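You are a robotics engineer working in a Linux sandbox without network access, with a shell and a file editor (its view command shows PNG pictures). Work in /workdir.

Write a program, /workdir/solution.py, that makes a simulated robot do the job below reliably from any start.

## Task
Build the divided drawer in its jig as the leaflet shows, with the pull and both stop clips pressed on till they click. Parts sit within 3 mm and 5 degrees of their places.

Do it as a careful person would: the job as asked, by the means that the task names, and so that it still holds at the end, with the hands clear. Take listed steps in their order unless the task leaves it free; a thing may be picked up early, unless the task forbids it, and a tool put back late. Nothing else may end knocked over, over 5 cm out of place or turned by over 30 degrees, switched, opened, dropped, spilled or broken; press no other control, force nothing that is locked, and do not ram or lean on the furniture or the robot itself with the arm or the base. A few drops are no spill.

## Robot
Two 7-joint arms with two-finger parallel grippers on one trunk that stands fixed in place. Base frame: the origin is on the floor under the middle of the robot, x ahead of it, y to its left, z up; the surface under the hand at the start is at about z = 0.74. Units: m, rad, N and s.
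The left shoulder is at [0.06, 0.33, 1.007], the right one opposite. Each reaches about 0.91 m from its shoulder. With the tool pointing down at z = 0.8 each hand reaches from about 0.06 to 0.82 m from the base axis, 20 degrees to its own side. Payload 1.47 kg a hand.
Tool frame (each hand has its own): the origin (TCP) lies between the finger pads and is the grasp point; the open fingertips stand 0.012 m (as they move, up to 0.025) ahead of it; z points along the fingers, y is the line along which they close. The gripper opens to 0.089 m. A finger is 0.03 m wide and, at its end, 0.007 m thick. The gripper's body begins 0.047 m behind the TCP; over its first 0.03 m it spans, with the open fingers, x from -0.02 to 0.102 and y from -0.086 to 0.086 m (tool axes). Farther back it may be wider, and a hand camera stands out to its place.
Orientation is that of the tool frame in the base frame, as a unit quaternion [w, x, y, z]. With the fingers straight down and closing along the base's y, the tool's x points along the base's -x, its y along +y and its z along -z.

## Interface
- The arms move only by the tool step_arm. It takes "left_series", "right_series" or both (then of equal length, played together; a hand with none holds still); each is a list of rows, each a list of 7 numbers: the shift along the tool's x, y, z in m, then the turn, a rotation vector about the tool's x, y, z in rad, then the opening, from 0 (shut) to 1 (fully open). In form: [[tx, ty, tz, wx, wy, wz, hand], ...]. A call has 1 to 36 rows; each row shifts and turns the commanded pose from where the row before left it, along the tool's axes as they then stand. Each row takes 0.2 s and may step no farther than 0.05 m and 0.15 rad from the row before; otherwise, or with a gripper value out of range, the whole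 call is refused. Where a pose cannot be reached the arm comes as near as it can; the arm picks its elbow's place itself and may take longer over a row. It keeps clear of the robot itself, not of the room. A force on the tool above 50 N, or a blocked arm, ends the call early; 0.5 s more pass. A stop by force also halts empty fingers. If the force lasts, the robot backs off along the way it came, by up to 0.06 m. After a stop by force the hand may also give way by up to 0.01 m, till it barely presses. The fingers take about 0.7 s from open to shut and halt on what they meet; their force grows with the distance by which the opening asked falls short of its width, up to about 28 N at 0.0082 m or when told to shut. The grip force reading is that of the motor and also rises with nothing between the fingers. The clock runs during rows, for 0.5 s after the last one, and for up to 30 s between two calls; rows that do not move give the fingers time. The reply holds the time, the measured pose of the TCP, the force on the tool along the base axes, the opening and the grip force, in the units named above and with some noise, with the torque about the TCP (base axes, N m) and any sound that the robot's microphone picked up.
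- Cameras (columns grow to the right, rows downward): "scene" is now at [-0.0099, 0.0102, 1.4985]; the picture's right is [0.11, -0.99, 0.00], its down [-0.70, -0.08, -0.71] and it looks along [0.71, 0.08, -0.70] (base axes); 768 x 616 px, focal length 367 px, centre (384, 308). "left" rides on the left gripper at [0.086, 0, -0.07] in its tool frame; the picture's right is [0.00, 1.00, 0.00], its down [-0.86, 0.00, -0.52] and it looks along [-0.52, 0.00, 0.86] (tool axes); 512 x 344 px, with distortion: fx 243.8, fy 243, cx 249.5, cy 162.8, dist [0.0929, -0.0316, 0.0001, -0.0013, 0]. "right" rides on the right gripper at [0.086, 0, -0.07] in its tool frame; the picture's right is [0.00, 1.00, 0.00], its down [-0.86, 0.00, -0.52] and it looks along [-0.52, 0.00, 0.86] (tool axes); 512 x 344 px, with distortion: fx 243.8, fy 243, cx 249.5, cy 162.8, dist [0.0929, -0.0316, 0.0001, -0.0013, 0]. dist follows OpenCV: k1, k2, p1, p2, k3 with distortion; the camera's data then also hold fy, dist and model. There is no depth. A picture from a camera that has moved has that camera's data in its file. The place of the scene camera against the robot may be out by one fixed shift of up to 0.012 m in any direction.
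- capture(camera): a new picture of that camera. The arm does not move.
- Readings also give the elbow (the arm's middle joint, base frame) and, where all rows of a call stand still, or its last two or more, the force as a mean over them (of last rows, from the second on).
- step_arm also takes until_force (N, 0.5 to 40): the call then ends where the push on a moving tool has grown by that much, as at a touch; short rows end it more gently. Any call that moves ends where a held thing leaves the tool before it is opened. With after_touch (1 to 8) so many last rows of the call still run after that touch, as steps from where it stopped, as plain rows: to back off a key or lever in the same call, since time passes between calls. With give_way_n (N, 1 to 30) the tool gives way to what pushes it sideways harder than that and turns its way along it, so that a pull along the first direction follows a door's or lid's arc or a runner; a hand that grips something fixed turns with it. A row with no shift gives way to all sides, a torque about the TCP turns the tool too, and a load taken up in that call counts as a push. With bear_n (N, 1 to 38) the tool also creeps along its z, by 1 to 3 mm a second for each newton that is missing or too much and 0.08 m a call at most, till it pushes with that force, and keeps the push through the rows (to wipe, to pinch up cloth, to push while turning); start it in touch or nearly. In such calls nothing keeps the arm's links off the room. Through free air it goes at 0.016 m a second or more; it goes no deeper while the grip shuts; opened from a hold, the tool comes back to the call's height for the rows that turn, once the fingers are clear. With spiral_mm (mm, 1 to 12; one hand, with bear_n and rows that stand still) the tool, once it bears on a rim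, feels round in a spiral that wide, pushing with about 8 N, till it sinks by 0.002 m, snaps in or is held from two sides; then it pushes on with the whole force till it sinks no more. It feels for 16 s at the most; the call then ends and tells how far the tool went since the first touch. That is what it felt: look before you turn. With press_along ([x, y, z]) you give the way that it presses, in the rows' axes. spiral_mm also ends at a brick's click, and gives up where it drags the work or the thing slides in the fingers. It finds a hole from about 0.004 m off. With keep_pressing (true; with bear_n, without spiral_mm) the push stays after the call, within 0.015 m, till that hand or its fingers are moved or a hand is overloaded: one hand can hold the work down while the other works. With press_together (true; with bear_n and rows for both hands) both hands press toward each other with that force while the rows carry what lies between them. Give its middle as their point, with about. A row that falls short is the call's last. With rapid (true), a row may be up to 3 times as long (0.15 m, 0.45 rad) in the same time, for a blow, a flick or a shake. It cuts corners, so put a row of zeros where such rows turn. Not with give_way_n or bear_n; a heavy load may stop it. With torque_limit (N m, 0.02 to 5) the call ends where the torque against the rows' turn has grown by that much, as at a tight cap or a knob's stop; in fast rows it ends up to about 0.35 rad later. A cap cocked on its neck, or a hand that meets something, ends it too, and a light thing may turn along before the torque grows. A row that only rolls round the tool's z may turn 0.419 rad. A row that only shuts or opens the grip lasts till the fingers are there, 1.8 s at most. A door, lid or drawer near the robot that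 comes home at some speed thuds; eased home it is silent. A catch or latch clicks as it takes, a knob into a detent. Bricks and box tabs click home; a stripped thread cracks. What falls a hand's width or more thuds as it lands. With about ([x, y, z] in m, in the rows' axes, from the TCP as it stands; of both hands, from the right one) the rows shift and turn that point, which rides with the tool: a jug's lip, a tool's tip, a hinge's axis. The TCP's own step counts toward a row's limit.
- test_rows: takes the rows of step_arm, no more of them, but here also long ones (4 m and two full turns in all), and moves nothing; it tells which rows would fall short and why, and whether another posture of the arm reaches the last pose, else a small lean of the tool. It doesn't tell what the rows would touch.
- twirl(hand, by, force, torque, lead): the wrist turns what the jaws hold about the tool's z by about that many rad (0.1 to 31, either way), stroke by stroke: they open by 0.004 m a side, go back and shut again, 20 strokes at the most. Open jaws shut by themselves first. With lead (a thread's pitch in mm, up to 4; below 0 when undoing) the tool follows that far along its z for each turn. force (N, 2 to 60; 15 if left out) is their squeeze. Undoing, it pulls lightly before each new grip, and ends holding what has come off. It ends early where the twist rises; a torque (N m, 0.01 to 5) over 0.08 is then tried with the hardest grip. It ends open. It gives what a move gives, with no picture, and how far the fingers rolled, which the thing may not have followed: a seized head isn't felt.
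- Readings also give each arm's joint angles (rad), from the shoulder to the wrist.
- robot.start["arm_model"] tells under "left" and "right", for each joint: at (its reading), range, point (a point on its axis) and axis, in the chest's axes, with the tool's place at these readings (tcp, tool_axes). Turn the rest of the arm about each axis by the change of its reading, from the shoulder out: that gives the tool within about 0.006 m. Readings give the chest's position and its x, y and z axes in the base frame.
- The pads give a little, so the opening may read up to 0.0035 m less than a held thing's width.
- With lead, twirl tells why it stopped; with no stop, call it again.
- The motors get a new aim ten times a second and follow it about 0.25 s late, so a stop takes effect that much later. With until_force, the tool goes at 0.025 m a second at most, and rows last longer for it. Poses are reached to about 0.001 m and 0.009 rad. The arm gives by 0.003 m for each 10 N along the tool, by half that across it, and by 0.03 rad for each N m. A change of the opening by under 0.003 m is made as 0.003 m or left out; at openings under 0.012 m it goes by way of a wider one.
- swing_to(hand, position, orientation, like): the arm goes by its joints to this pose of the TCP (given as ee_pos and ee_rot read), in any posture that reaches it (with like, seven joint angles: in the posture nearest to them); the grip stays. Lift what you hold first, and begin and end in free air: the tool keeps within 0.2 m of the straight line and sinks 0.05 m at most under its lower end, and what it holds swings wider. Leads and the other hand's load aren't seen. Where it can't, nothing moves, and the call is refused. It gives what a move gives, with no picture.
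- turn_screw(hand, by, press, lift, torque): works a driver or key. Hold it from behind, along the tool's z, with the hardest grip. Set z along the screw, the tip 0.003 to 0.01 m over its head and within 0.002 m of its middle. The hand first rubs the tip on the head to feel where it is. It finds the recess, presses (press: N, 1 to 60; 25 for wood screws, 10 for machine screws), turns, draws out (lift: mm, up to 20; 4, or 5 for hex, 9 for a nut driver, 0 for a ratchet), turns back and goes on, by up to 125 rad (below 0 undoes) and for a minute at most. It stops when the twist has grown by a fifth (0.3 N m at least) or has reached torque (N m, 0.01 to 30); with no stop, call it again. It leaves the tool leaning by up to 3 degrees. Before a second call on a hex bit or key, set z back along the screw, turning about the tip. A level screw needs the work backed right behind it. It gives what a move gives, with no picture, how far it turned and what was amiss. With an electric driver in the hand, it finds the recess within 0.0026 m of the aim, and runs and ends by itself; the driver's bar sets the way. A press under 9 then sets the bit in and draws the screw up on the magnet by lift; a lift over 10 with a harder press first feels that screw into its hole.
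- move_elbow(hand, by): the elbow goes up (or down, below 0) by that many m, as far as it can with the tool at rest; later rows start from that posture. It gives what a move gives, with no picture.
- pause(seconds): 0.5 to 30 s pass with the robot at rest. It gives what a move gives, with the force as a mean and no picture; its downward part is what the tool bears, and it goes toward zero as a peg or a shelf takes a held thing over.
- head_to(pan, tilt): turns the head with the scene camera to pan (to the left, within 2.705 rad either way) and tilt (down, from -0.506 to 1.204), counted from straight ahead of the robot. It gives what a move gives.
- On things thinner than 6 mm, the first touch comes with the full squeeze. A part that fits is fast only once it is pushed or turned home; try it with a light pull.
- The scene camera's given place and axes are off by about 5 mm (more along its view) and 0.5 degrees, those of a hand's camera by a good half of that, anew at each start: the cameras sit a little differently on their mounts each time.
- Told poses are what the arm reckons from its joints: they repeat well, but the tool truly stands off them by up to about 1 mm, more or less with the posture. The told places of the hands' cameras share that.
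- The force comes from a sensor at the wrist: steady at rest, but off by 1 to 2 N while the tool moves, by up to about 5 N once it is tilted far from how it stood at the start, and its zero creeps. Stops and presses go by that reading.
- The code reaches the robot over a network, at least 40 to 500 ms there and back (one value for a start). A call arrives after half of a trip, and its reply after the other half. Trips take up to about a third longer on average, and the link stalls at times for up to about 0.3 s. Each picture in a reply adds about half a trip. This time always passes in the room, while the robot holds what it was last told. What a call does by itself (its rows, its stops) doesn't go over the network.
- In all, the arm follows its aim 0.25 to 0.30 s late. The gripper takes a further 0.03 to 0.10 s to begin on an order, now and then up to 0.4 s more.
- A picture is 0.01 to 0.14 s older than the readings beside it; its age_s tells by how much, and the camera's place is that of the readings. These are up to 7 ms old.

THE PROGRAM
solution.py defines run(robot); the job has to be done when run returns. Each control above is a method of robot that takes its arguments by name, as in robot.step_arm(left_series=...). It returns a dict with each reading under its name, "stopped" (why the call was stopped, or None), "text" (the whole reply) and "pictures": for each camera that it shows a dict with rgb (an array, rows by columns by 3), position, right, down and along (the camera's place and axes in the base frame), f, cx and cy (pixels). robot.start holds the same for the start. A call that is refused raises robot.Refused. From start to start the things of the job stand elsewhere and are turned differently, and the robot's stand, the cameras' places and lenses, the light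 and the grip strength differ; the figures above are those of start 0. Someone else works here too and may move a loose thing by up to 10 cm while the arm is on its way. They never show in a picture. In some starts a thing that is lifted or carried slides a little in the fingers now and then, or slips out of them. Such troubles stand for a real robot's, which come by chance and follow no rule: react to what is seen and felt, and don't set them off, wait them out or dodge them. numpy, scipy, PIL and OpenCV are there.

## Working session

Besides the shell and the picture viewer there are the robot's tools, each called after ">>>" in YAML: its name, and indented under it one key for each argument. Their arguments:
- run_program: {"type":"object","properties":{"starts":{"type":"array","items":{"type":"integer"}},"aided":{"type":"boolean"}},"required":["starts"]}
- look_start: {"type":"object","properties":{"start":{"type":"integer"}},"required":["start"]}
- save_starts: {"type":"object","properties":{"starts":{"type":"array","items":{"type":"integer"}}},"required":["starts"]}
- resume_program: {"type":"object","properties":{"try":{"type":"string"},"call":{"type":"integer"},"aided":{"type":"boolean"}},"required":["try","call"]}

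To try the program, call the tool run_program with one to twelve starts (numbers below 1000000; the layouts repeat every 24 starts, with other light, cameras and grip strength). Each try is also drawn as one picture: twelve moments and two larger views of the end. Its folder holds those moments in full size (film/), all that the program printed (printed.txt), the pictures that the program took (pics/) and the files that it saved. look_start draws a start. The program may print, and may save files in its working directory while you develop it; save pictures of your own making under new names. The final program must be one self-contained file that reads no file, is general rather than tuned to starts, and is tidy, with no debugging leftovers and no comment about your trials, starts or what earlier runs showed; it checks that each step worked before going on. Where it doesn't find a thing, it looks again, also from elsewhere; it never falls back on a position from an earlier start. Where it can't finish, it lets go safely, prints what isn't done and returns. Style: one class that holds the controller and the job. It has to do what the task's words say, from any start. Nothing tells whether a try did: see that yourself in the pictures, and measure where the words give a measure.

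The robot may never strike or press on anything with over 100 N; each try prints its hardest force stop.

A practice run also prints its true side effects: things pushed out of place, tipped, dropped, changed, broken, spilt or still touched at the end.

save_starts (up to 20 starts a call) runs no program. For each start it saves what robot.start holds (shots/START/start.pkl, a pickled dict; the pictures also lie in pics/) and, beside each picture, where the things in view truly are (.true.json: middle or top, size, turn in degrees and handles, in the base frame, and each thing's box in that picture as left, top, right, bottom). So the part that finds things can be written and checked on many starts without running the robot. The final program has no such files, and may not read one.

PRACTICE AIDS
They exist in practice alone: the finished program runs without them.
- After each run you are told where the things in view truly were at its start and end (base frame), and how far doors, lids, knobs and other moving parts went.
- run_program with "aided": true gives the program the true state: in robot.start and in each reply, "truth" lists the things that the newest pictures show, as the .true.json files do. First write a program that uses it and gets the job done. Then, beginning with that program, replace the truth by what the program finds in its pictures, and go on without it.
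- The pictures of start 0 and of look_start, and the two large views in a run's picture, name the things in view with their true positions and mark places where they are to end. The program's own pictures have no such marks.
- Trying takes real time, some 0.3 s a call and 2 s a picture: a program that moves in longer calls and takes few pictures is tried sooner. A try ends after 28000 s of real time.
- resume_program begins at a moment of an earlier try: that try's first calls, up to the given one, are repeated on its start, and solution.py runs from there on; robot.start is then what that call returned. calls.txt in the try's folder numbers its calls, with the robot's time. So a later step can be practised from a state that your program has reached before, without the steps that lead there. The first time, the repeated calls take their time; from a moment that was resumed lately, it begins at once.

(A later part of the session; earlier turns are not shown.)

```bash
cd /workdir; cat > /tmp/dump.py <<'E'
import json,glob,pickle,sys,os
for s in range(28):
    d=pickle.load(open(f'shots/{s}/start.pkl','rb'))
    seen={}
    for c in ['scene','left','right']:
        for x in json.load(open(f'shots/{s}/pics/000_{c}.true.json'))['things']:
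            seen[(x['name'],tuple(x['centre']))]=x
    fr=[x for x in seen.values() if x['name']=='drawer front']
    bs=[x for x in seen.values() if x['name']=='drawer bottom']
    if bs: b=bs[0]['centre']
    else:
        print('no bottom', [ (n,c) for n,c in seen]); continue
    out=f"S{s} b {b[0]:.2f} {b[1]:.2f} y{bs[0]['yaw']:.0f} z{b[2]}|"
    for (n,c),x in sorted(seen.items()):
        if n in('drawer bin','stop clip','edge pull','drawer leaflet'):
            out+=' %s(%.2f,%.2f,%d%s)'%(n.split()[1][:4],c[0]-b[0],c[1]-b[1],x['yaw'],'' if x['tilt'] in (0,119) else ' T%d'%x['tilt'])
        elif n!='drawer bottom':
            exp={'drawer back':[(-.01,.365)],'drawer front':[(-.01,.415)],'drawer side':[(0,-.315),(0,-.268)],'long divider':[(-.01,.268),(-.01,.315)],'short divider':[(-.005,.222),(-.005,-.222)]}[n]
            e=min(abs(c[0]-b[0]-a)+abs(c[1]-b[1]-bb) for a,bb in exp)
            if e>0.0015 or x['yaw']!=0 or x['tilt']!=0: out+=' [%s %.3f %.3f y%s t%s]'%(n,c[0]-b[0],c[1]-b[1],x['yaw'],x['tilt'])
    print(out)
E
python3 /tmp/dump.py
```

```text
S0 b 0.61 0.08 y-90 z0.747| bin(-0.07,-0.41,-123) bin(0.08,-0.53,77) bin(0.25,-0.35,173) pull(-0.18,-0.12,45) clip(-0.16,-0.38,-120) clip(0.13,-0.30,-97)
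S1 b 0.41 -0.02 y-90 z0.747| bin(-0.03,-0.45,94) bin(0.05,-0.51,75) bin(0.28,-0.24,40) leaf(0.27,0.10,-90) pull(-0.17,-0.44,143) clip(-0.18,-0.09,96) clip(0.28,-0.41,151)
S2 b 0.66 -0.02 y-90 z0.747| bin(-0.13,-0.41,-179) bin(0.16,-0.28,-113) bin(0.22,-0.41,86) pull(-0.15,-0.23,-108) clip(-0.18,-0.16,50) clip(-0.03,-0.47,-41)
S3 b 0.46 0.03 y-90 z0.747| bin(-0.08,-0.43,40) bin(0.07,-0.42,43) bin(0.26,-0.43,59) leaf(0.33,-0.08,-85) pull(-0.18,-0.45,149) clip(-0.18,-0.22,-91) clip(-0.08,-0.18,70)
S4 b 0.61 0.03 y-90 z0.747| bin(0.09,-0.50,-86) bin(0.23,-0.16,37) bin(0.23,-0.33,-80) pull(-0.15,-0.23,-169) clip(-0.15,-0.13,-87) clip(-0.14,-0.06,64)
S5 b 0.66 -0.02 y-90 z0.747| bin(-0.17,-0.23,45) bin(0.05,-0.52,-20) bin(0.07,-0.40,143) pull(0.18,-0.39,-157) [long divider -0.013 0.268 y1.0 t0] clip(-0.20,-0.34,40) clip(-0.15,-0.12,-139)
S6 b 0.51 -0.02 y-90 z0.747| bin(-0.16,-0.33,99) bin(0.25,-0.22,135) bin(0.34,-0.37,150) leaf(0.34,0.07,-93) pull(-0.15,-0.22,177) [long divider -0.011 0.315 y1.0 t0] clip(-0.20,-0.12,-21) clip(0.15,-0.41,-168)
S7 b 0.46 0.03 y-90 z0.747| bin(-0.16,-0.43,-17) bin(0.04,-0.40,-94) bin(0.19,-0.40,79) leaf(0.27,-0.10,-81) pull(0.03,-0.55,156) clip(-0.13,-0.23,79) clip(-0.04,-0.44,-36)
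S8 b 0.71 0.08 y-90 z0.747| bin(-0.16,-0.22,79) bin(-0.05,-0.42,14) bin(0.19,-0.44,-57) pull(-0.17,-0.42,-65) clip(-0.09,-0.50,-83) clip(0.15,-0.16,-169)
no bottom [('drawer front', (0.7, 0.345, 0.778)), ('drawer back', (0.7, 0.295, 0.778)), ('drawer side', (0.71, -0.338, 0.774)), ('short divider', (0.705, 0.152, 0.765)), ('long divider', (0.7, 0.245, 0.765)), ('drawer side', (0.71, -0.385, 0.774)), ('short divider', (0.705, -0.292, 0.765)), ('long divider', (0.7, 0.198, 0.765)), ('drawer bin', (0.893, -0.326, 0.762)), ('drawer bin', (0.55, -0.373, 0.762)), ('drawer bin', (0.908, -0.484, 0.762)), ('stop clip', (0.845, -0.572, 0.75)), ('stop clip', (0.683, -0.253, 0.75)), ('edge pull', (0.55, -0.56, 0.747))]
S10 b 0.46 -0.07 y-90 z0.747| bin(-0.05,-0.42,-11) bin(0.06,-0.50,71) bin(0.30,-0.24,-20) leaf(0.33,0.13,-84) pull(-0.17,-0.16,134) clip(-0.18,0.06,-58) clip(0.18,-0.28,159)
no bottom [('drawer front', (0.7, 0.345, 0.778)), ('drawer back', (0.7, 0.295, 0.778)), ('drawer side', (0.71, -0.338, 0.774)), ('short divider', (0.705, 0.152, 0.765)), ('long divider', (0.7, 0.245, 0.765)), ('drawer side', (0.71, -0.385, 0.774)), ('short divider', (0.705, -0.292, 0.765)), ('long divider', (0.7, 0.198, 0.765)), ('drawer bin', (0.785, -0.475, 0.762)), ('drawer bin', (0.627, -0.51, 0.762)), ('drawer bin', (0.841, -0.58, 0.762)), ('stop clip', (0.791, -0.249, 0.75)), ('stop clip', (0.534, -0.348, 0.75)), ('edge pull', (0.546, -0.493, 0.747))]
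S12 b 0.66 -0.02 y-90 z0.747| bin(-0.10,-0.39,-139) bin(-0.10,-0.55,56) bin(0.18,-0.43,-154) pull(-0.19,-0.44,-89) clip(-0.21,-0.27,0) clip(-0.15,-0.17,-14)
S13 b 0.71 0.03 y-90 z0.747| bin(-0.04,-0.44,-98) bin(0.08,-0.40,-2) bin(0.16,-0.50,-37) pull(-0.15,-0.47,-180) clip(-0.17,-0.04,-130) clip(-0.14,0.03,143)
S14 b 0.46 0.03 y-90 z0.747| bin(0.08,-0.50,-35) bin(0.16,-0.21,106) bin(0.21,-0.35,-68) leaf(0.26,0.06,-91) pull(-0.19,-0.40,-129) clip(-0.15,-0.24,160) clip(-0.07,-0.44,-85)
no bottom [('drawer front', (0.7, 0.495, 0.778)), ('drawer back', (0.7, 0.445, 0.778)), ('drawer side', (0.71, -0.188, 0.774)), ('short divider', (0.705, 0.302, 0.765)), ('long divider', (0.7, 0.395, 0.765)), ('drawer side', (0.71, -0.235, 0.774)), ('short divider', (0.705, -0.142, 0.765)), ('long divider', (0.701, 0.348, 0.765)), ('drawer bin', (0.632, -0.4, 0.762)), ('drawer bin', (0.842, -0.297, 0.762)), ('drawer bin', (0.751, -0.465, 0.762)), ('stop clip', (0.54, 0.016, 0.75)), ('stop clip', (0.51, -0.101, 0.75)), ('edge pull', (0.866, -0.399, 0.747))]
S16 b 0.66 0.08 y-90 z0.747| bin(0.13,-0.52,98) bin(0.15,-0.31,-82) bin(0.23,-0.37,85) pull(-0.10,-0.43,75) [long divider -0.017 0.315 y1.0 t0] clip(-0.18,-0.11,160) clip(-0.12,-0.50,121)
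S17 b 0.66 -0.12 y-90 z0.747| bin(0.04,-0.43,138) bin(0.18,-0.23,-68) bin(0.19,-0.37,-57) pull(-0.09,-0.37,-13) clip(-0.18,-0.20,32) clip(-0.14,-0.14,-170)
S18 b 0.66 -0.12 y-90 z0.747| bin(0.09,-0.39,177) bin(0.21,-0.47,-163) bin(0.27,-0.22,176) pull(-0.16,-0.33,-12) clip(-0.14,-0.16,105) clip(-0.01,-0.18,86)
S19 b 0.71 -0.02 y-90 z0.747| bin(-0.08,-0.42,114) bin(0.16,-0.16,111) bin(0.20,-0.31,-143) pull(0.10,-0.43,19) clip(-0.19,-0.39,-143) clip(-0.18,-0.23,-9)
S20 b 0.56 0.03 y-90 z0.747| bin(0.18,-0.48,73) bin(0.23,-0.21,-53) bin(0.25,-0.37,109) pull(-0.17,-0.40,-36) clip(-0.18,-0.49,-13) clip(0.10,-0.44,50)
no bottom [('drawer front', (0.65, 0.395, 0.778)), ('drawer back', (0.65, 0.345, 0.778)), ('drawer side', (0.66, -0.288, 0.774)), ('short divider', (0.655, 0.202, 0.765)), ('long divider', (0.65, 0.295, 0.765)), ('drawer side', (0.66, -0.335, 0.774)), ('short divider', (0.655, -0.242, 0.765)), ('long divider', (0.65, 0.248, 0.765)), ('drawer bin', (0.828, -0.282, 0.762)), ('drawer bin', (0.483, -0.22, 0.762)), ('drawer bin', (0.557, -0.43, 0.762)), ('stop clip', (0.747, -0.201, 0.751)), ('stop clip', (0.47, -0.422, 0.75)), ('edge pull', (0.72, -0.445, 0.747))]
S22 b 0.46 0.03 y-90 z0.747| bin(-0.01,-0.42,-12) bin(0.18,-0.33,-59) bin(0.19,-0.54,-71) pull(-0.16,-0.44,-51) clip(-0.19,0.03,-45) clip(-0.04,-0.54,124)
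S23 b 0.61 -0.07 y-90 z0.747| bin(-0.18,-0.19,15) bin(0.15,-0.49,-7) bin(0.18,-0.37,-65) pull(-0.07,-0.49,-32) clip(-0.19,-0.04,-41) clip(-0.09,-0.37,18)
S24 b 0.61 0.08 y-90 z0.747| bin(-0.07,-0.41,-123) bin(0.08,-0.53,77) bin(0.25,-0.35,173) pull(-0.18,-0.12,45) clip(-0.16,-0.38,-120) clip(0.13,-0.30,-97)
S25 b 0.41 -0.02 y-90 z0.747| bin(-0.03,-0.45,94) bin(0.05,-0.51,75) bin(0.28,-0.24,40) leaf(0.27,0.10,-90) pull(-0.17,-0.44,143) clip(-0.18,-0.09,96) clip(0.28,-0.41,151)
S26 b 0.66 -0.02 y-90 z0.747| bin(-0.13,-0.41,-179) bin(0.16,-0.28,-113) bin(0.22,-0.41,86) pull(-0.15,-0.23,-108) clip(-0.18,-0.16,50) clip(-0.03,-0.47,-41)
S27 b 0.46 0.03 y-90 z0.747| bin(-0.08,-0.43,40) bin(0.07,-0.42,43) bin(0.26,-0.43,59) pull(-0.18,-0.45,149) clip(-0.18,-0.22,-91) clip(-0.08,-0.18,70)
```

```bash
cd /workdir; mkdir -p dev; python3 -c "
from PIL import Image
ims=[Image.open(f'shots/{s}/pics/000_scene.png').resize((512,411)) for s in range(24)]
for k in range(2):
    W=Image.new('RGB',(512*4,411*3))
    for i,im in enumerate(ims[k*12:k*12+12]): W.paste(im,(512*(i%4),411*(i//4)))
    W.save(f'dev/m{k}.png')
"
```

```text
(no output)
```

View /workdir/dev/m0.png

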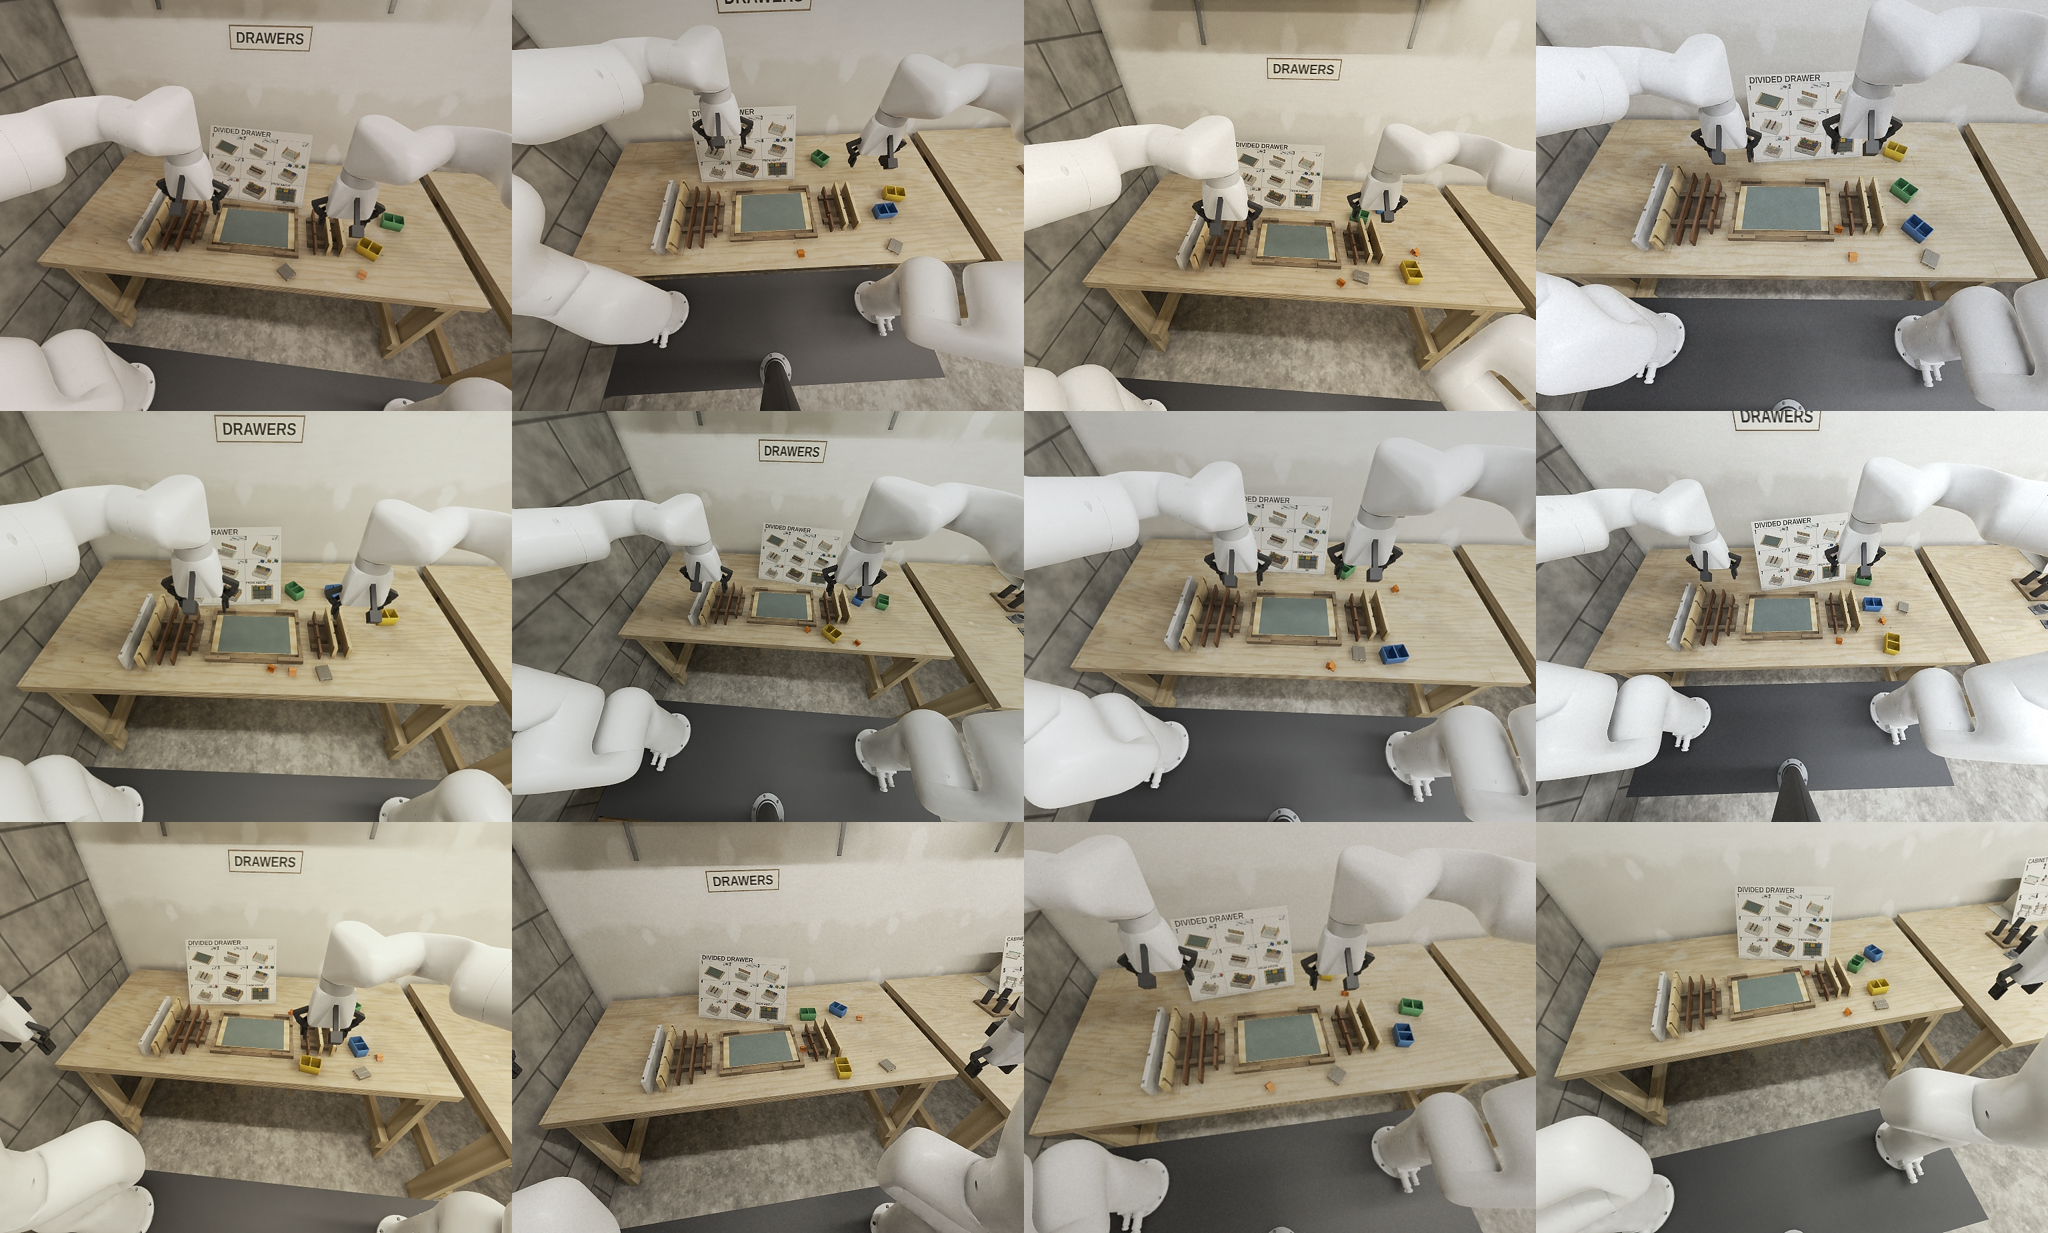

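View /workdir/dev/m1.png

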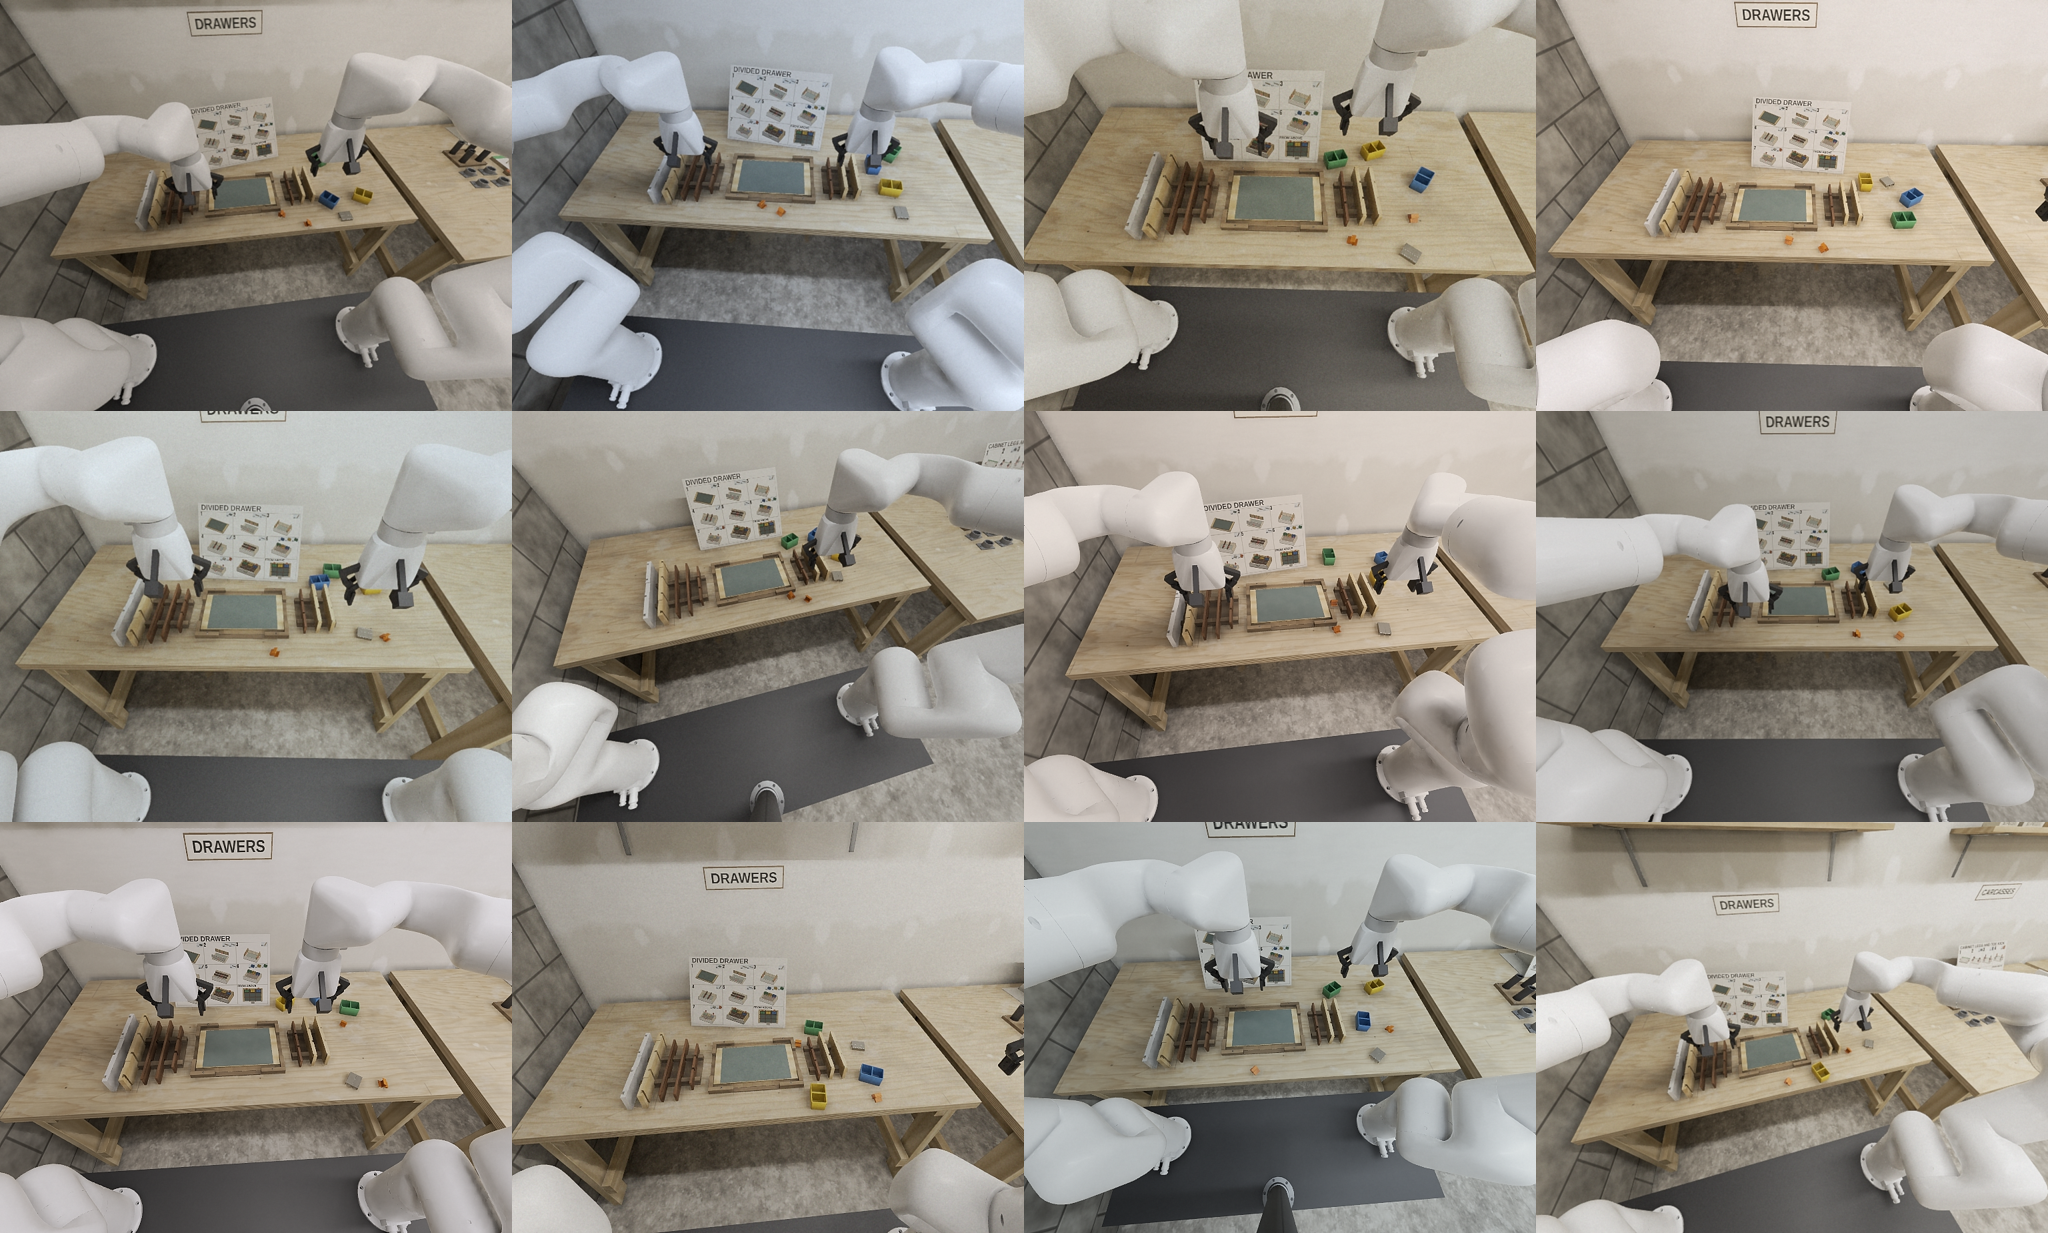

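```bash
cd /workdir; cat > dev/lib0.py <<'E'
import numpy as np, cv2, pickle
from scipy.spatial.transform import Rotation as Rot
DOWN=np.array([[-1.,0,0],[0,1,0],[0,0,-1]])
def rz(a): return Rot.from_rotvec([0,0,np.radians(a)]).as_matrix()
def ry(a): return Rot.from_rotvec([0,np.radians(a),0]).as_matrix()
def rx(a): return Rot.from_rotvec([np.radians(a),0,0]).as_matrix()
CAM_P=np.array([0.086,0,-0.07]); CAM_A=np.array([-0.516,0,0.8566])
class B:
    def __init__(s,robot):
        s.r=robot; s.last=robot.start; s.grip={h:min(1,robot.start[h+'_grip_width']/0.0888) for h in('left','right')}; s.pics=[]
    def pose(s,h):
        q=s.last[h+'_ee_rot']; return np.array(s.last[h+'_ee_pos']),Rot.from_quat([q[1],q[2],q[3],q[0]]).as_matrix()
    def rows(s,p0,R0,p1,R1,g,step=0.04,turn=0.13):
        rv=Rot.from_matrix(R0.T@R1).as_rotvec()
        n=max(1,int(np.ceil(max(np.linalg.norm(p1-p0)/step,np.linalg.norm(rv)/turn))))
        out=[];R=R0
        for i in range(n):
            out.append([*map(float,R.T@(p1-p0)/n),*map(float,rv/n),float(g)]); R=R@Rot.from_rotvec(rv/n).as_matrix()
        return out
    def go(s,h,p,R=None,g=None,step=0.04,**kw):
        p0,R0=s.pose(h)
        if R is None:R=R0
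        if g is not None:s.grip[h]=g
        rows=s.rows(p0,R0,np.array(p,float),R,s.grip[h],step)
        for i in range(0,len(rows),36):
            s.last=s.r.step_arm(**{h+'_series':rows[i:i+36]},**kw)
            if s.last['stopped']: print('STOP',s.last['stopped']);break
        p1,R1=s.pose(h)
        print('go',h,np.round(p,4),'err',np.round((p1-p)*1000,1),np.round(Rot.from_matrix(R1@R.T).as_rotvec()*57.3,1),'F',s.last[h+'_ft_force'],'w',s.last[h+'_grip_width'],'pics',list(s.last.get('pictures',{})),'t',s.last['time'])
        return s.last
    def look(s,h,target,R,dist,tag=''):
        c=np.array(target)-dist*(R@CAM_A)
        s.go(h,c-R@CAM_P,R); return s.cap(h,tag)
    def cap(s,h,tag=''):
        r=s.r.capture(camera=h); p=r['pictures'][h]; s.pics.append(dict(p,tag=tag,cam=h,pose=None if h=='scene' else s.pose(h))); return p
    def save(s): pickle.dump(s.pics,open('pics.pkl','wb'))
E
cat > /tmp/body.py <<'E'
def run(robot):
    b=B(robot)
    r=b.go('left',[0.40,0.10,1.04],DOWN)
    print(r['text']); print({k:v for k,v in r.items() if k not in('pictures','text')})
    R=ry(-35)@DOWN
    c=np.array([0.66,0.079,0.873])
    b.look('left',c,R,0.30,'all')
    r=robot.capture(camera='scene'); print(r['text'], list(r))
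    up=np.array([np.sin(np.radians(25)),0,np.cos(np.radians(25))])
    for j,(v,ys) in enumerate([(0.075,(0.13,0,-0.13)),(-0.005,(-0.13,0,0.13)),(-0.075,(0.13,0,-0.13))]):
        for y in ys:
            b.look('left',c+up*v+[0,y,0],R,0.19 if j<2 else 0.21,'leaf')
    b.save()
E
cat dev/lib0.py /tmp/body.py > solution.py
```

```text
(no output)
```

>>> run_program:
  starts: [1]
  aided: true

```text
start 1: the program ran to its end; ended at 24 s after 22 calls; force stops 0; side effects: none; picture: runs/004_start1/film.png
truly, at the start (base frame, m): drawer front middle [0.4, 0.395, 0.778], turned 0.0 degrees; drawer back middle [0.4, 0.345, 0.778], turned 0.0 degrees; drawer side middle [0.41, -0.288, 0.774], turned 0.0 degrees; short divider middle [0.405, 0.202, 0.765], turned 0.0 degrees; long divider middle [0.4, 0.295, 0.765], turned 0.0 degrees; drawer side middle [0.41, -0.335, 0.774], turned 0.0 degrees; short divider middle [0.405, -0.242, 0.765], turned 0.0 degrees; long divider middle [0.4, 0.248, 0.765], turned 0.0 degrees; drawer bin middle [0.685, -0.263, 0.762], turned 40.0 degrees; drawer bin middle [0.463, -0.533, 0.762], turned 75.0 degrees; drawer bin middle [0.382, -0.467, 0.762], turned 94.0 degrees; stop clip middle [0.232, -0.114, 0.75], turned 96.0 degrees; stop clip middle [0.689, -0.428, 0.75], turned 151.0 degrees; edge pull middle [0.24, -0.463, 0.747], turned 143.0 degrees; drawer leaflet middle [0.681, 0.079, 0.873], turned -90.0 degrees; drawer bottom middle [0.41, -0.02, 0.747], turned -90.0 degrees
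truly, at the end (base frame, m): drawer front middle [0.4, 0.395, 0.778], turned 0.0 degrees; drawer back middle [0.4, 0.345, 0.778], turned 0.0 degrees; drawer side middle [0.41, -0.288, 0.774], turned 0.0 degrees; short divider middle [0.405, 0.202, 0.765], turned 0.0 degrees; long divider middle [0.4, 0.295, 0.765], turned 0.0 degrees; drawer side middle [0.41, -0.335, 0.774], turned 0.0 degrees; short divider middle [0.405, -0.242, 0.765], turned 0.0 degrees; long divider middle [0.4, 0.248, 0.765], turned 0.0 degrees; drawer bin middle [0.685, -0.263, 0.762], turned 40.0 degrees; drawer bin middle [0.463, -0.533, 0.762], turned 75.0 degrees; drawer bin middle [0.382, -0.467, 0.762], turned 94.0 degrees; stop clip middle [0.232, -0.114, 0.75], turned 96.0 degrees; stop clip middle [0.689, -0.428, 0.75], turned 151.0 degrees; edge pull middle [0.24, -0.463, 0.747], turned 143.0 degrees; drawer leaflet middle [0.681, 0.079, 0.873], turned -90.0 degrees; drawer bottom middle [0.41, -0.02, 0.747], turned -90.0 degrees
0.0, 'tilt': 0, 'foot_top_z': [0.744, 0.786]}, {'name': 'long divider', 'centre': [0.4, 0.248, 0.765], 'size': [0.264, 0.008, 0.042], 'yaw': 0.0, 'tilt': 0, 'foot_top_z': [0.744, 0.786]}, {'name': 'drawer bin', 'centre': [0.685, -0.263, 0.762], 'size': [0.076, 0.05, 0.044], 'yaw': 40.0, 'tilt': 0, 'foot_top_z': [0.74, 0.784]}, {'name': 'drawer bin', 'centre': [0.463, -0.533, 0.762], 'size': [0.076, 0.05, 0.044], 'yaw': 75.0, 'tilt': 0, 'foot_top_z': [0.74, 0.784]}, {'name': 'drawer bin', 'centre': [0.382, -0.467, 0.762], 'size': [0.076, 0.05, 0.044], 'yaw': 94.0, 'tilt': 0, 'foot_top_z': [0.74, 0.784]}, {'name': 'stop clip', 'centre': [0.232, -0.114, 0.75], 'size': [0.024, 0.023, 0.028], 'yaw': 96.0, 'tilt': 119, 'foot_top_z': [0.733, 0.767]}, {'name': 'stop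 clip', 'centre': [0.689, -0.428, 0.75], 'size': [0.024, 0.023, 0.028], 'yaw': 151.0, 'tilt': 119, 'foot_top_z': [0.733, 0.767]}, {'name': 'edge pull', 'centre': [0.24, -0.463, 0.747], 'size': [0.05, 0.042, 0.014], 'yaw': 143.0, 'tilt': 0, 'foot_top_z': [0.74, 0.754]}, {'name': 'drawer bottom', 'centre': [0.41, -0.02, 0.747], 'size': [0.3, 0.21, 0.014], 'yaw': -90.0, 'tilt': 0, 'foot_top_z': [0.74, 0.754]}, {'name': 'drawer leaflet', 'centre': [0.681, 0.079, 0.873], 'size': [0.42, 0.193, 0.265], 'yaw': -90.0, 'tilt': 0, 'foot_top_z': [0.74, 1.005]}]}
go left [0.4964 0.079  0.9867] err [ 0.3 -0.1 -0. ] [-0.2  0.1  0.3] F [0.1, 0.3, -0.1] w 0.0888 pics [] t 3.4
taken ['stopped', 'text', 'taken', 'truth', 'pictures']
go left [0.6286 0.209  1.01  ] err [ 1.1 -0.4  1. ] [-0.2  0.1 -0.1] F [-0.1, 0.1, 0.1] w 0.0888 pics [] t 6.3
go left [0.6286 0.079  1.01  ] err [-0.1  0.8 -1.3] [0.4 0.1 0.1] F [0.4, 0.3, 0.1] w 0.0888 pics [] t 8.4
go left [ 0.6286 -0.051   1.01  ] err [-1.3 -0.9 -0.4] [ 0.  -0.  -0.1] F [0.0, 0.0, 0.2] w 0.0888 pics [] t 10.8
go left [ 0.5948 -0.051   0.9375] err [ 0.1 -0.1  0.4] [-0.1 -0.2 -0.1] F [0.0, 0.1, -0.3] w 0.0888 pics [] t 12.6
go left [0.5948 0.079  0.9375] err [-0.2 -0.7  0.4] [-0.  -0.2 -0.3] F [0.0, 0.3, -0.2] w 0.0888 pics [] t 14.7
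go left [0.5948 0.209  0.9375] err [-0.2  0.6 -0.6] [-0.1 -0.   0.2] F [-0.4, -0.1, -0.5] w 0.0888 pics [] t 16.9
go left [0.547  0.209  0.8822] err [-0.6 -0.2  0.3] [-0.   0.2  0.1] F [0.3, 0.6, 0.2] w 0.0888 pics [] t 18.8
go left [0.547  0.079  0.8822] err [0.2 0.1 0.2] [-0.   0.2  0.1] F [-0.2, 0.2, 0.0] w 0.0888 pics [] t 20.9
go left [ 0.547  -0.051   0.8822] err [-0.3  0.3 -0. ] [ 0.1 -0.   0. ] F [0.4, 0.2, -0.2] w 0.0888 pics [] t 23.2
```

```bash
cd /workdir; ls runs/004_start1 runs/004_start1/pics; head -c 1500 runs/004_start1/printed.txt; echo; head -30 runs/004_start1/calls.txt | cut -c1-200; cat > dev/mont.py <<'E'
import sys,pickle,numpy as np
from PIL import Image,ImageDraw
def mont(ims,cols,out,scale=1,labels=None):
    w,h=ims[0].size; w=int(w*scale);h=int(h*scale)
    W=Image.new('RGB',(w*cols,h*((len(ims)+cols-1)//cols)))
    for i,im in enumerate(ims):
        im=im.resize((w,h),Image.LANCZOS)
        if labels: ImageDraw.Draw(im).text((3,3),str(labels[i]),fill=(255,0,255))
        W.paste(im,(w*(i%cols),h*(i//cols)))
    W.save(out)
E
python3 -c "
import sys; sys.path.insert(0,'dev')
from mont import *
P=pickle.load(open('runs/004_start1/pics.pkl','rb'))
ims=[Image.fromarray(p['rgb']).rotate(180) for p in P]
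ims[0].resize((1024,688),Image.LANCZOS).save('dev/a.png')
o=[1,2,3,6,5,4,7,8,9]
mont([ims[i].crop((100,60,420,344)) for i in o],3,'dev/b.png',2)
"
```

```text
runs/004_start1:
calls.txt
film
film.png
pics
pics.pkl
printed.txt
solution.py

runs/004_start1/pics:
000_left.json
000_left.png
000_right.json
000_right.png
000_scene.json
000_scene.png
003_left.json
003_left.png
004_scene.json
004_scene.png
006_left.json
006_left.png
008_left.json
008_left.png
011_left.json
011_left.png
013_left.json
013_left.png
015_left.json
015_left.png
018_left.json
018_left.png
020_left.json
020_left.png
022_left.json
022_left.png
025_left.json
025_left.png
go left [0.4  0.1  1.04] err [-0.7  0.3 -0.7] [ 0.1 -0.1 -0.1] F [0.0, 0.1, -0.2] w 0.0888 pics [] t 1.4
time: 1.4
left_ee_pos: [0.3993, 0.1003, 1.0393]
left_ee_rot: [0.001, 0.001, 1.0, 0.001]
left_ft_force: [0.0, 0.1, -0.2]
left_ft_torque: [0.0, 0.02, 0.0]
left_grip_width: 0.0888
left_grip_force: 0.1
left_joint angles: [0.415, -0.237, 0.162, 2.079, 0.037, 1.297, -2.58]
left_elbow: [0.039, 0.33, 1.3039]
right_ee_pos: [0.4333, -0.3196, 0.9985]
right_ee_rot: [0.0, 0.0, 1.0, 0.0]
right_ft_force: [0.0, -0.1, -0.3]
right_ft_torque: [0.01, 0.0, 0.0]
right_grip_width: 0.0888
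right_grip_force: 0.0
right_joint angles: [1.213, -0.675, -0.949, 2.262, -0.548, 1.353, -2.625]
right_elbow: [0.0441, -0.494, 1.2552]
left joints allow a turn about the tool's z of: [0.524, -6.283]
chest position: [0.0002, 0.0003, 1.0068]
chest axes: [[1.0, 0.0, 0.0], [0.0, 1.0, 0.0], [0.0, 0.0, 1.0]]
head pan, tilt: [-0.04, 1.011]
{'stopped': None, 'time': 1.4, 'left_ee_pos': [0.3993, 0.1003, 1.0393], 'left_ee_rot': [0.001, 0.001, 1.0, 0.001], 'left_ft_force': [0.0, 0.1, -0.2], 'left_ft_torque': [0.0, 0.02, 0.0], 'left_grip_width': 0.0888, 'left_grip_force': 0.1, 'left_joint angles': [0.415, -0.237, 0.162, 2.079, 0.037, 1.297, -2.58], 'left_elbow': [0.039, 0.33, 1.3039], 'right_ee_pos': [0.4333, -0.3196, 0.9985], 'right_ee_rot': [0.0, 0.0, 1.0, 0.0], 'right_ft_force': [0.0, -0.1, -0.3], 'right_ft_torque': [0.01, 0.0, 0.0], 'right_grip_width': 0.0888, 'right_grip_force': 0.0, 'right_joint angles': [1.213, -0.675
1 1.4 s step_arm
2 3.4 s step_arm
3 3.7 s capture
4 4.2 s capture
5 6.3 s step_arm
6 6.6 s capture
7 8.4 s step_arm
8 8.8 s capture
9 10.8 s step_arm
10 11.1 s capture
11 12.6 s step_arm
12 12.9 s capture
13 14.7 s step_arm
14 15.0 s capture
15 16.9 s step_arm
16 17.2 s capture
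17 18.8 s step_arm
18 19.1 s capture
19 20.9 s step_arm
20 21.3 s capture
21 23.2 s step_arm
22 23.6 s capture
```

View /workdir/dev/b.png

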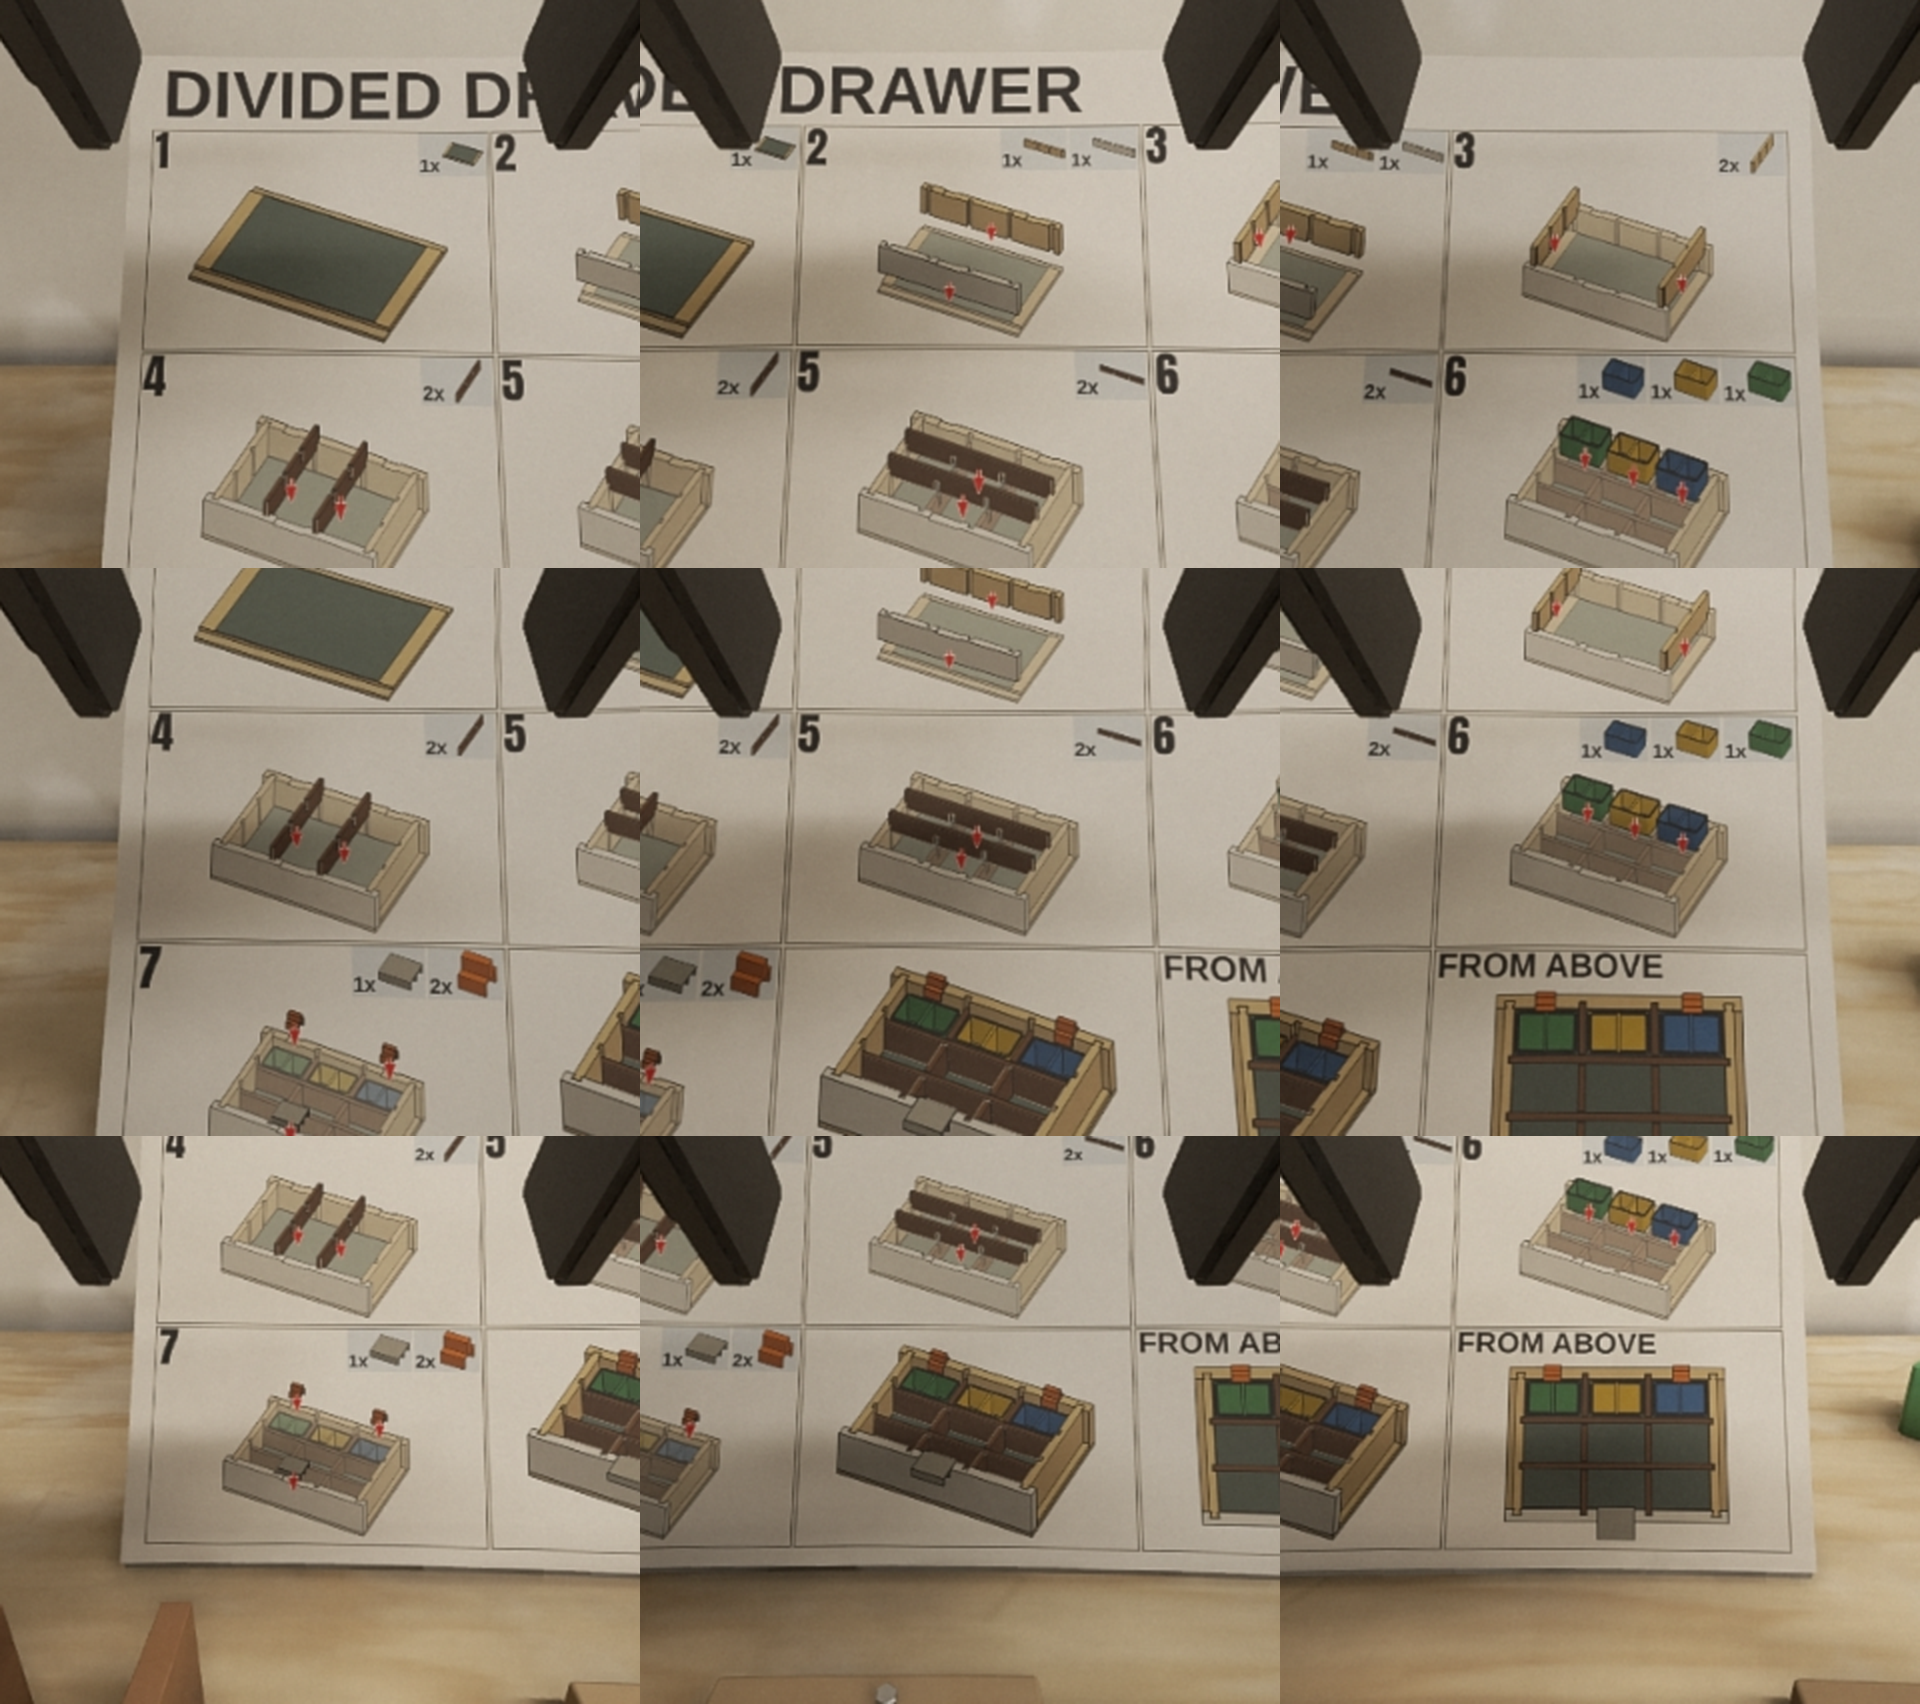

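```bash
cd /workdir; cat > /tmp/body.py <<'E'
def run(robot):
    b=B(robot)
    b.go('right',[0.35,-0.45,1.0],DOWN)
    J=np.array([0.41,-0.02,0.75])
    V=ry(31)@DOWN
    b.look('left',J,V,0.27,'jig top')
    b.look('left',J+[0.09,0.12,0],DOWN,0.17,'jig far left')
    b.look('left',J+[0.09,-0.12,0],DOWN,0.17,'jig far right')
    b.look('left',J+[-0.09,0.12,0],V,0.16,'jig near left')
    b.look('left',J+[-0.01,0.39,0.04],V,0.24,'front back top')
    b.look('left',J+[-0.01,0.27,0.03],V,0.22,'div top')
    b.look('left',J+[-0.13,0.39,0.04],DOWN,0.16,'front back near end')
    Y=rz(90)@DOWN
    b.look('left',J+[-0.01,0.39,0.05],Y,0.22,'front back from right')
    b.look('left',J+[-0.01,0.27,0.03],rz(90)@ry(-15)@DOWN,0.22,'div from right')
    b.look('left',J+[0.0,0.14,0.0],Y,0.2,'jig from right')
    b.go('left',[0.4,0.35,1.0],Y)
    b.go('left',[0.4,0.35,1.0],rz(180)@DOWN)
    b.go('left',[0.4,0.35,1.0],rz(270)@DOWN)
    b.look('left',J+[-0.01,0.40,0.04],rz(270)@ry(-15)@DOWN,0.22,'front back from left')
    b.look('left',J+[-0.01,0.35,0.04],rz(270)@ry(10)@DOWN,0.22,'front back from left')
    b.go('left',[0.35,0.45,1.0],rz(270)@DOWN)
    b.look('right',J+[0,-0.27,0.03],V,0.2,'sides top')
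    b.look('right',J+[0,-0.27,0.03],rz(-90)@ry(-10)@DOWN,0.2,'sides from left')
    b.go('right',[0.4,-0.35,1.0],rz(-90)@DOWN)
    b.go('right',[0.4,-0.35,1.0],rz(-180)@DOWN)
    b.go('right',[0.4,-0.35,1.0],rz(-270)@DOWN)
    b.look('right',J+[0,-0.29,0.03],rz(-270)@ry(-10)@DOWN,0.2,'sides from right')
    b.look('right',[0.42,-0.5,0.78],rz(-270)@ry(10)@DOWN,0.17,'bins')
    for yaw in (-307,-217,-127,-37):
        b.go('right',[0.3,-0.45,0.9],rz(yaw+30)@DOWN) if yaw>-300 else None
        b.look('right',[0.24,-0.463,0.747],rz(yaw)@ry(-20)@DOWN,0.15,'pull')
    b.go('right',[0.25,-0.15,0.95],DOWN)
    for yaw in (6,-84,-174,-264):
        b.look('right',[0.232,-0.114,0.75],rz(yaw)@ry(-10)@DOWN,0.15,'clip')
        b.go('right',[0.25,-0.13,0.9],rz(yaw-40)@DOWN) if yaw>-200 else None
    b.save()
E
cat dev/lib0.py /tmp/body.py > solution.py
```

```text
(no output)
```

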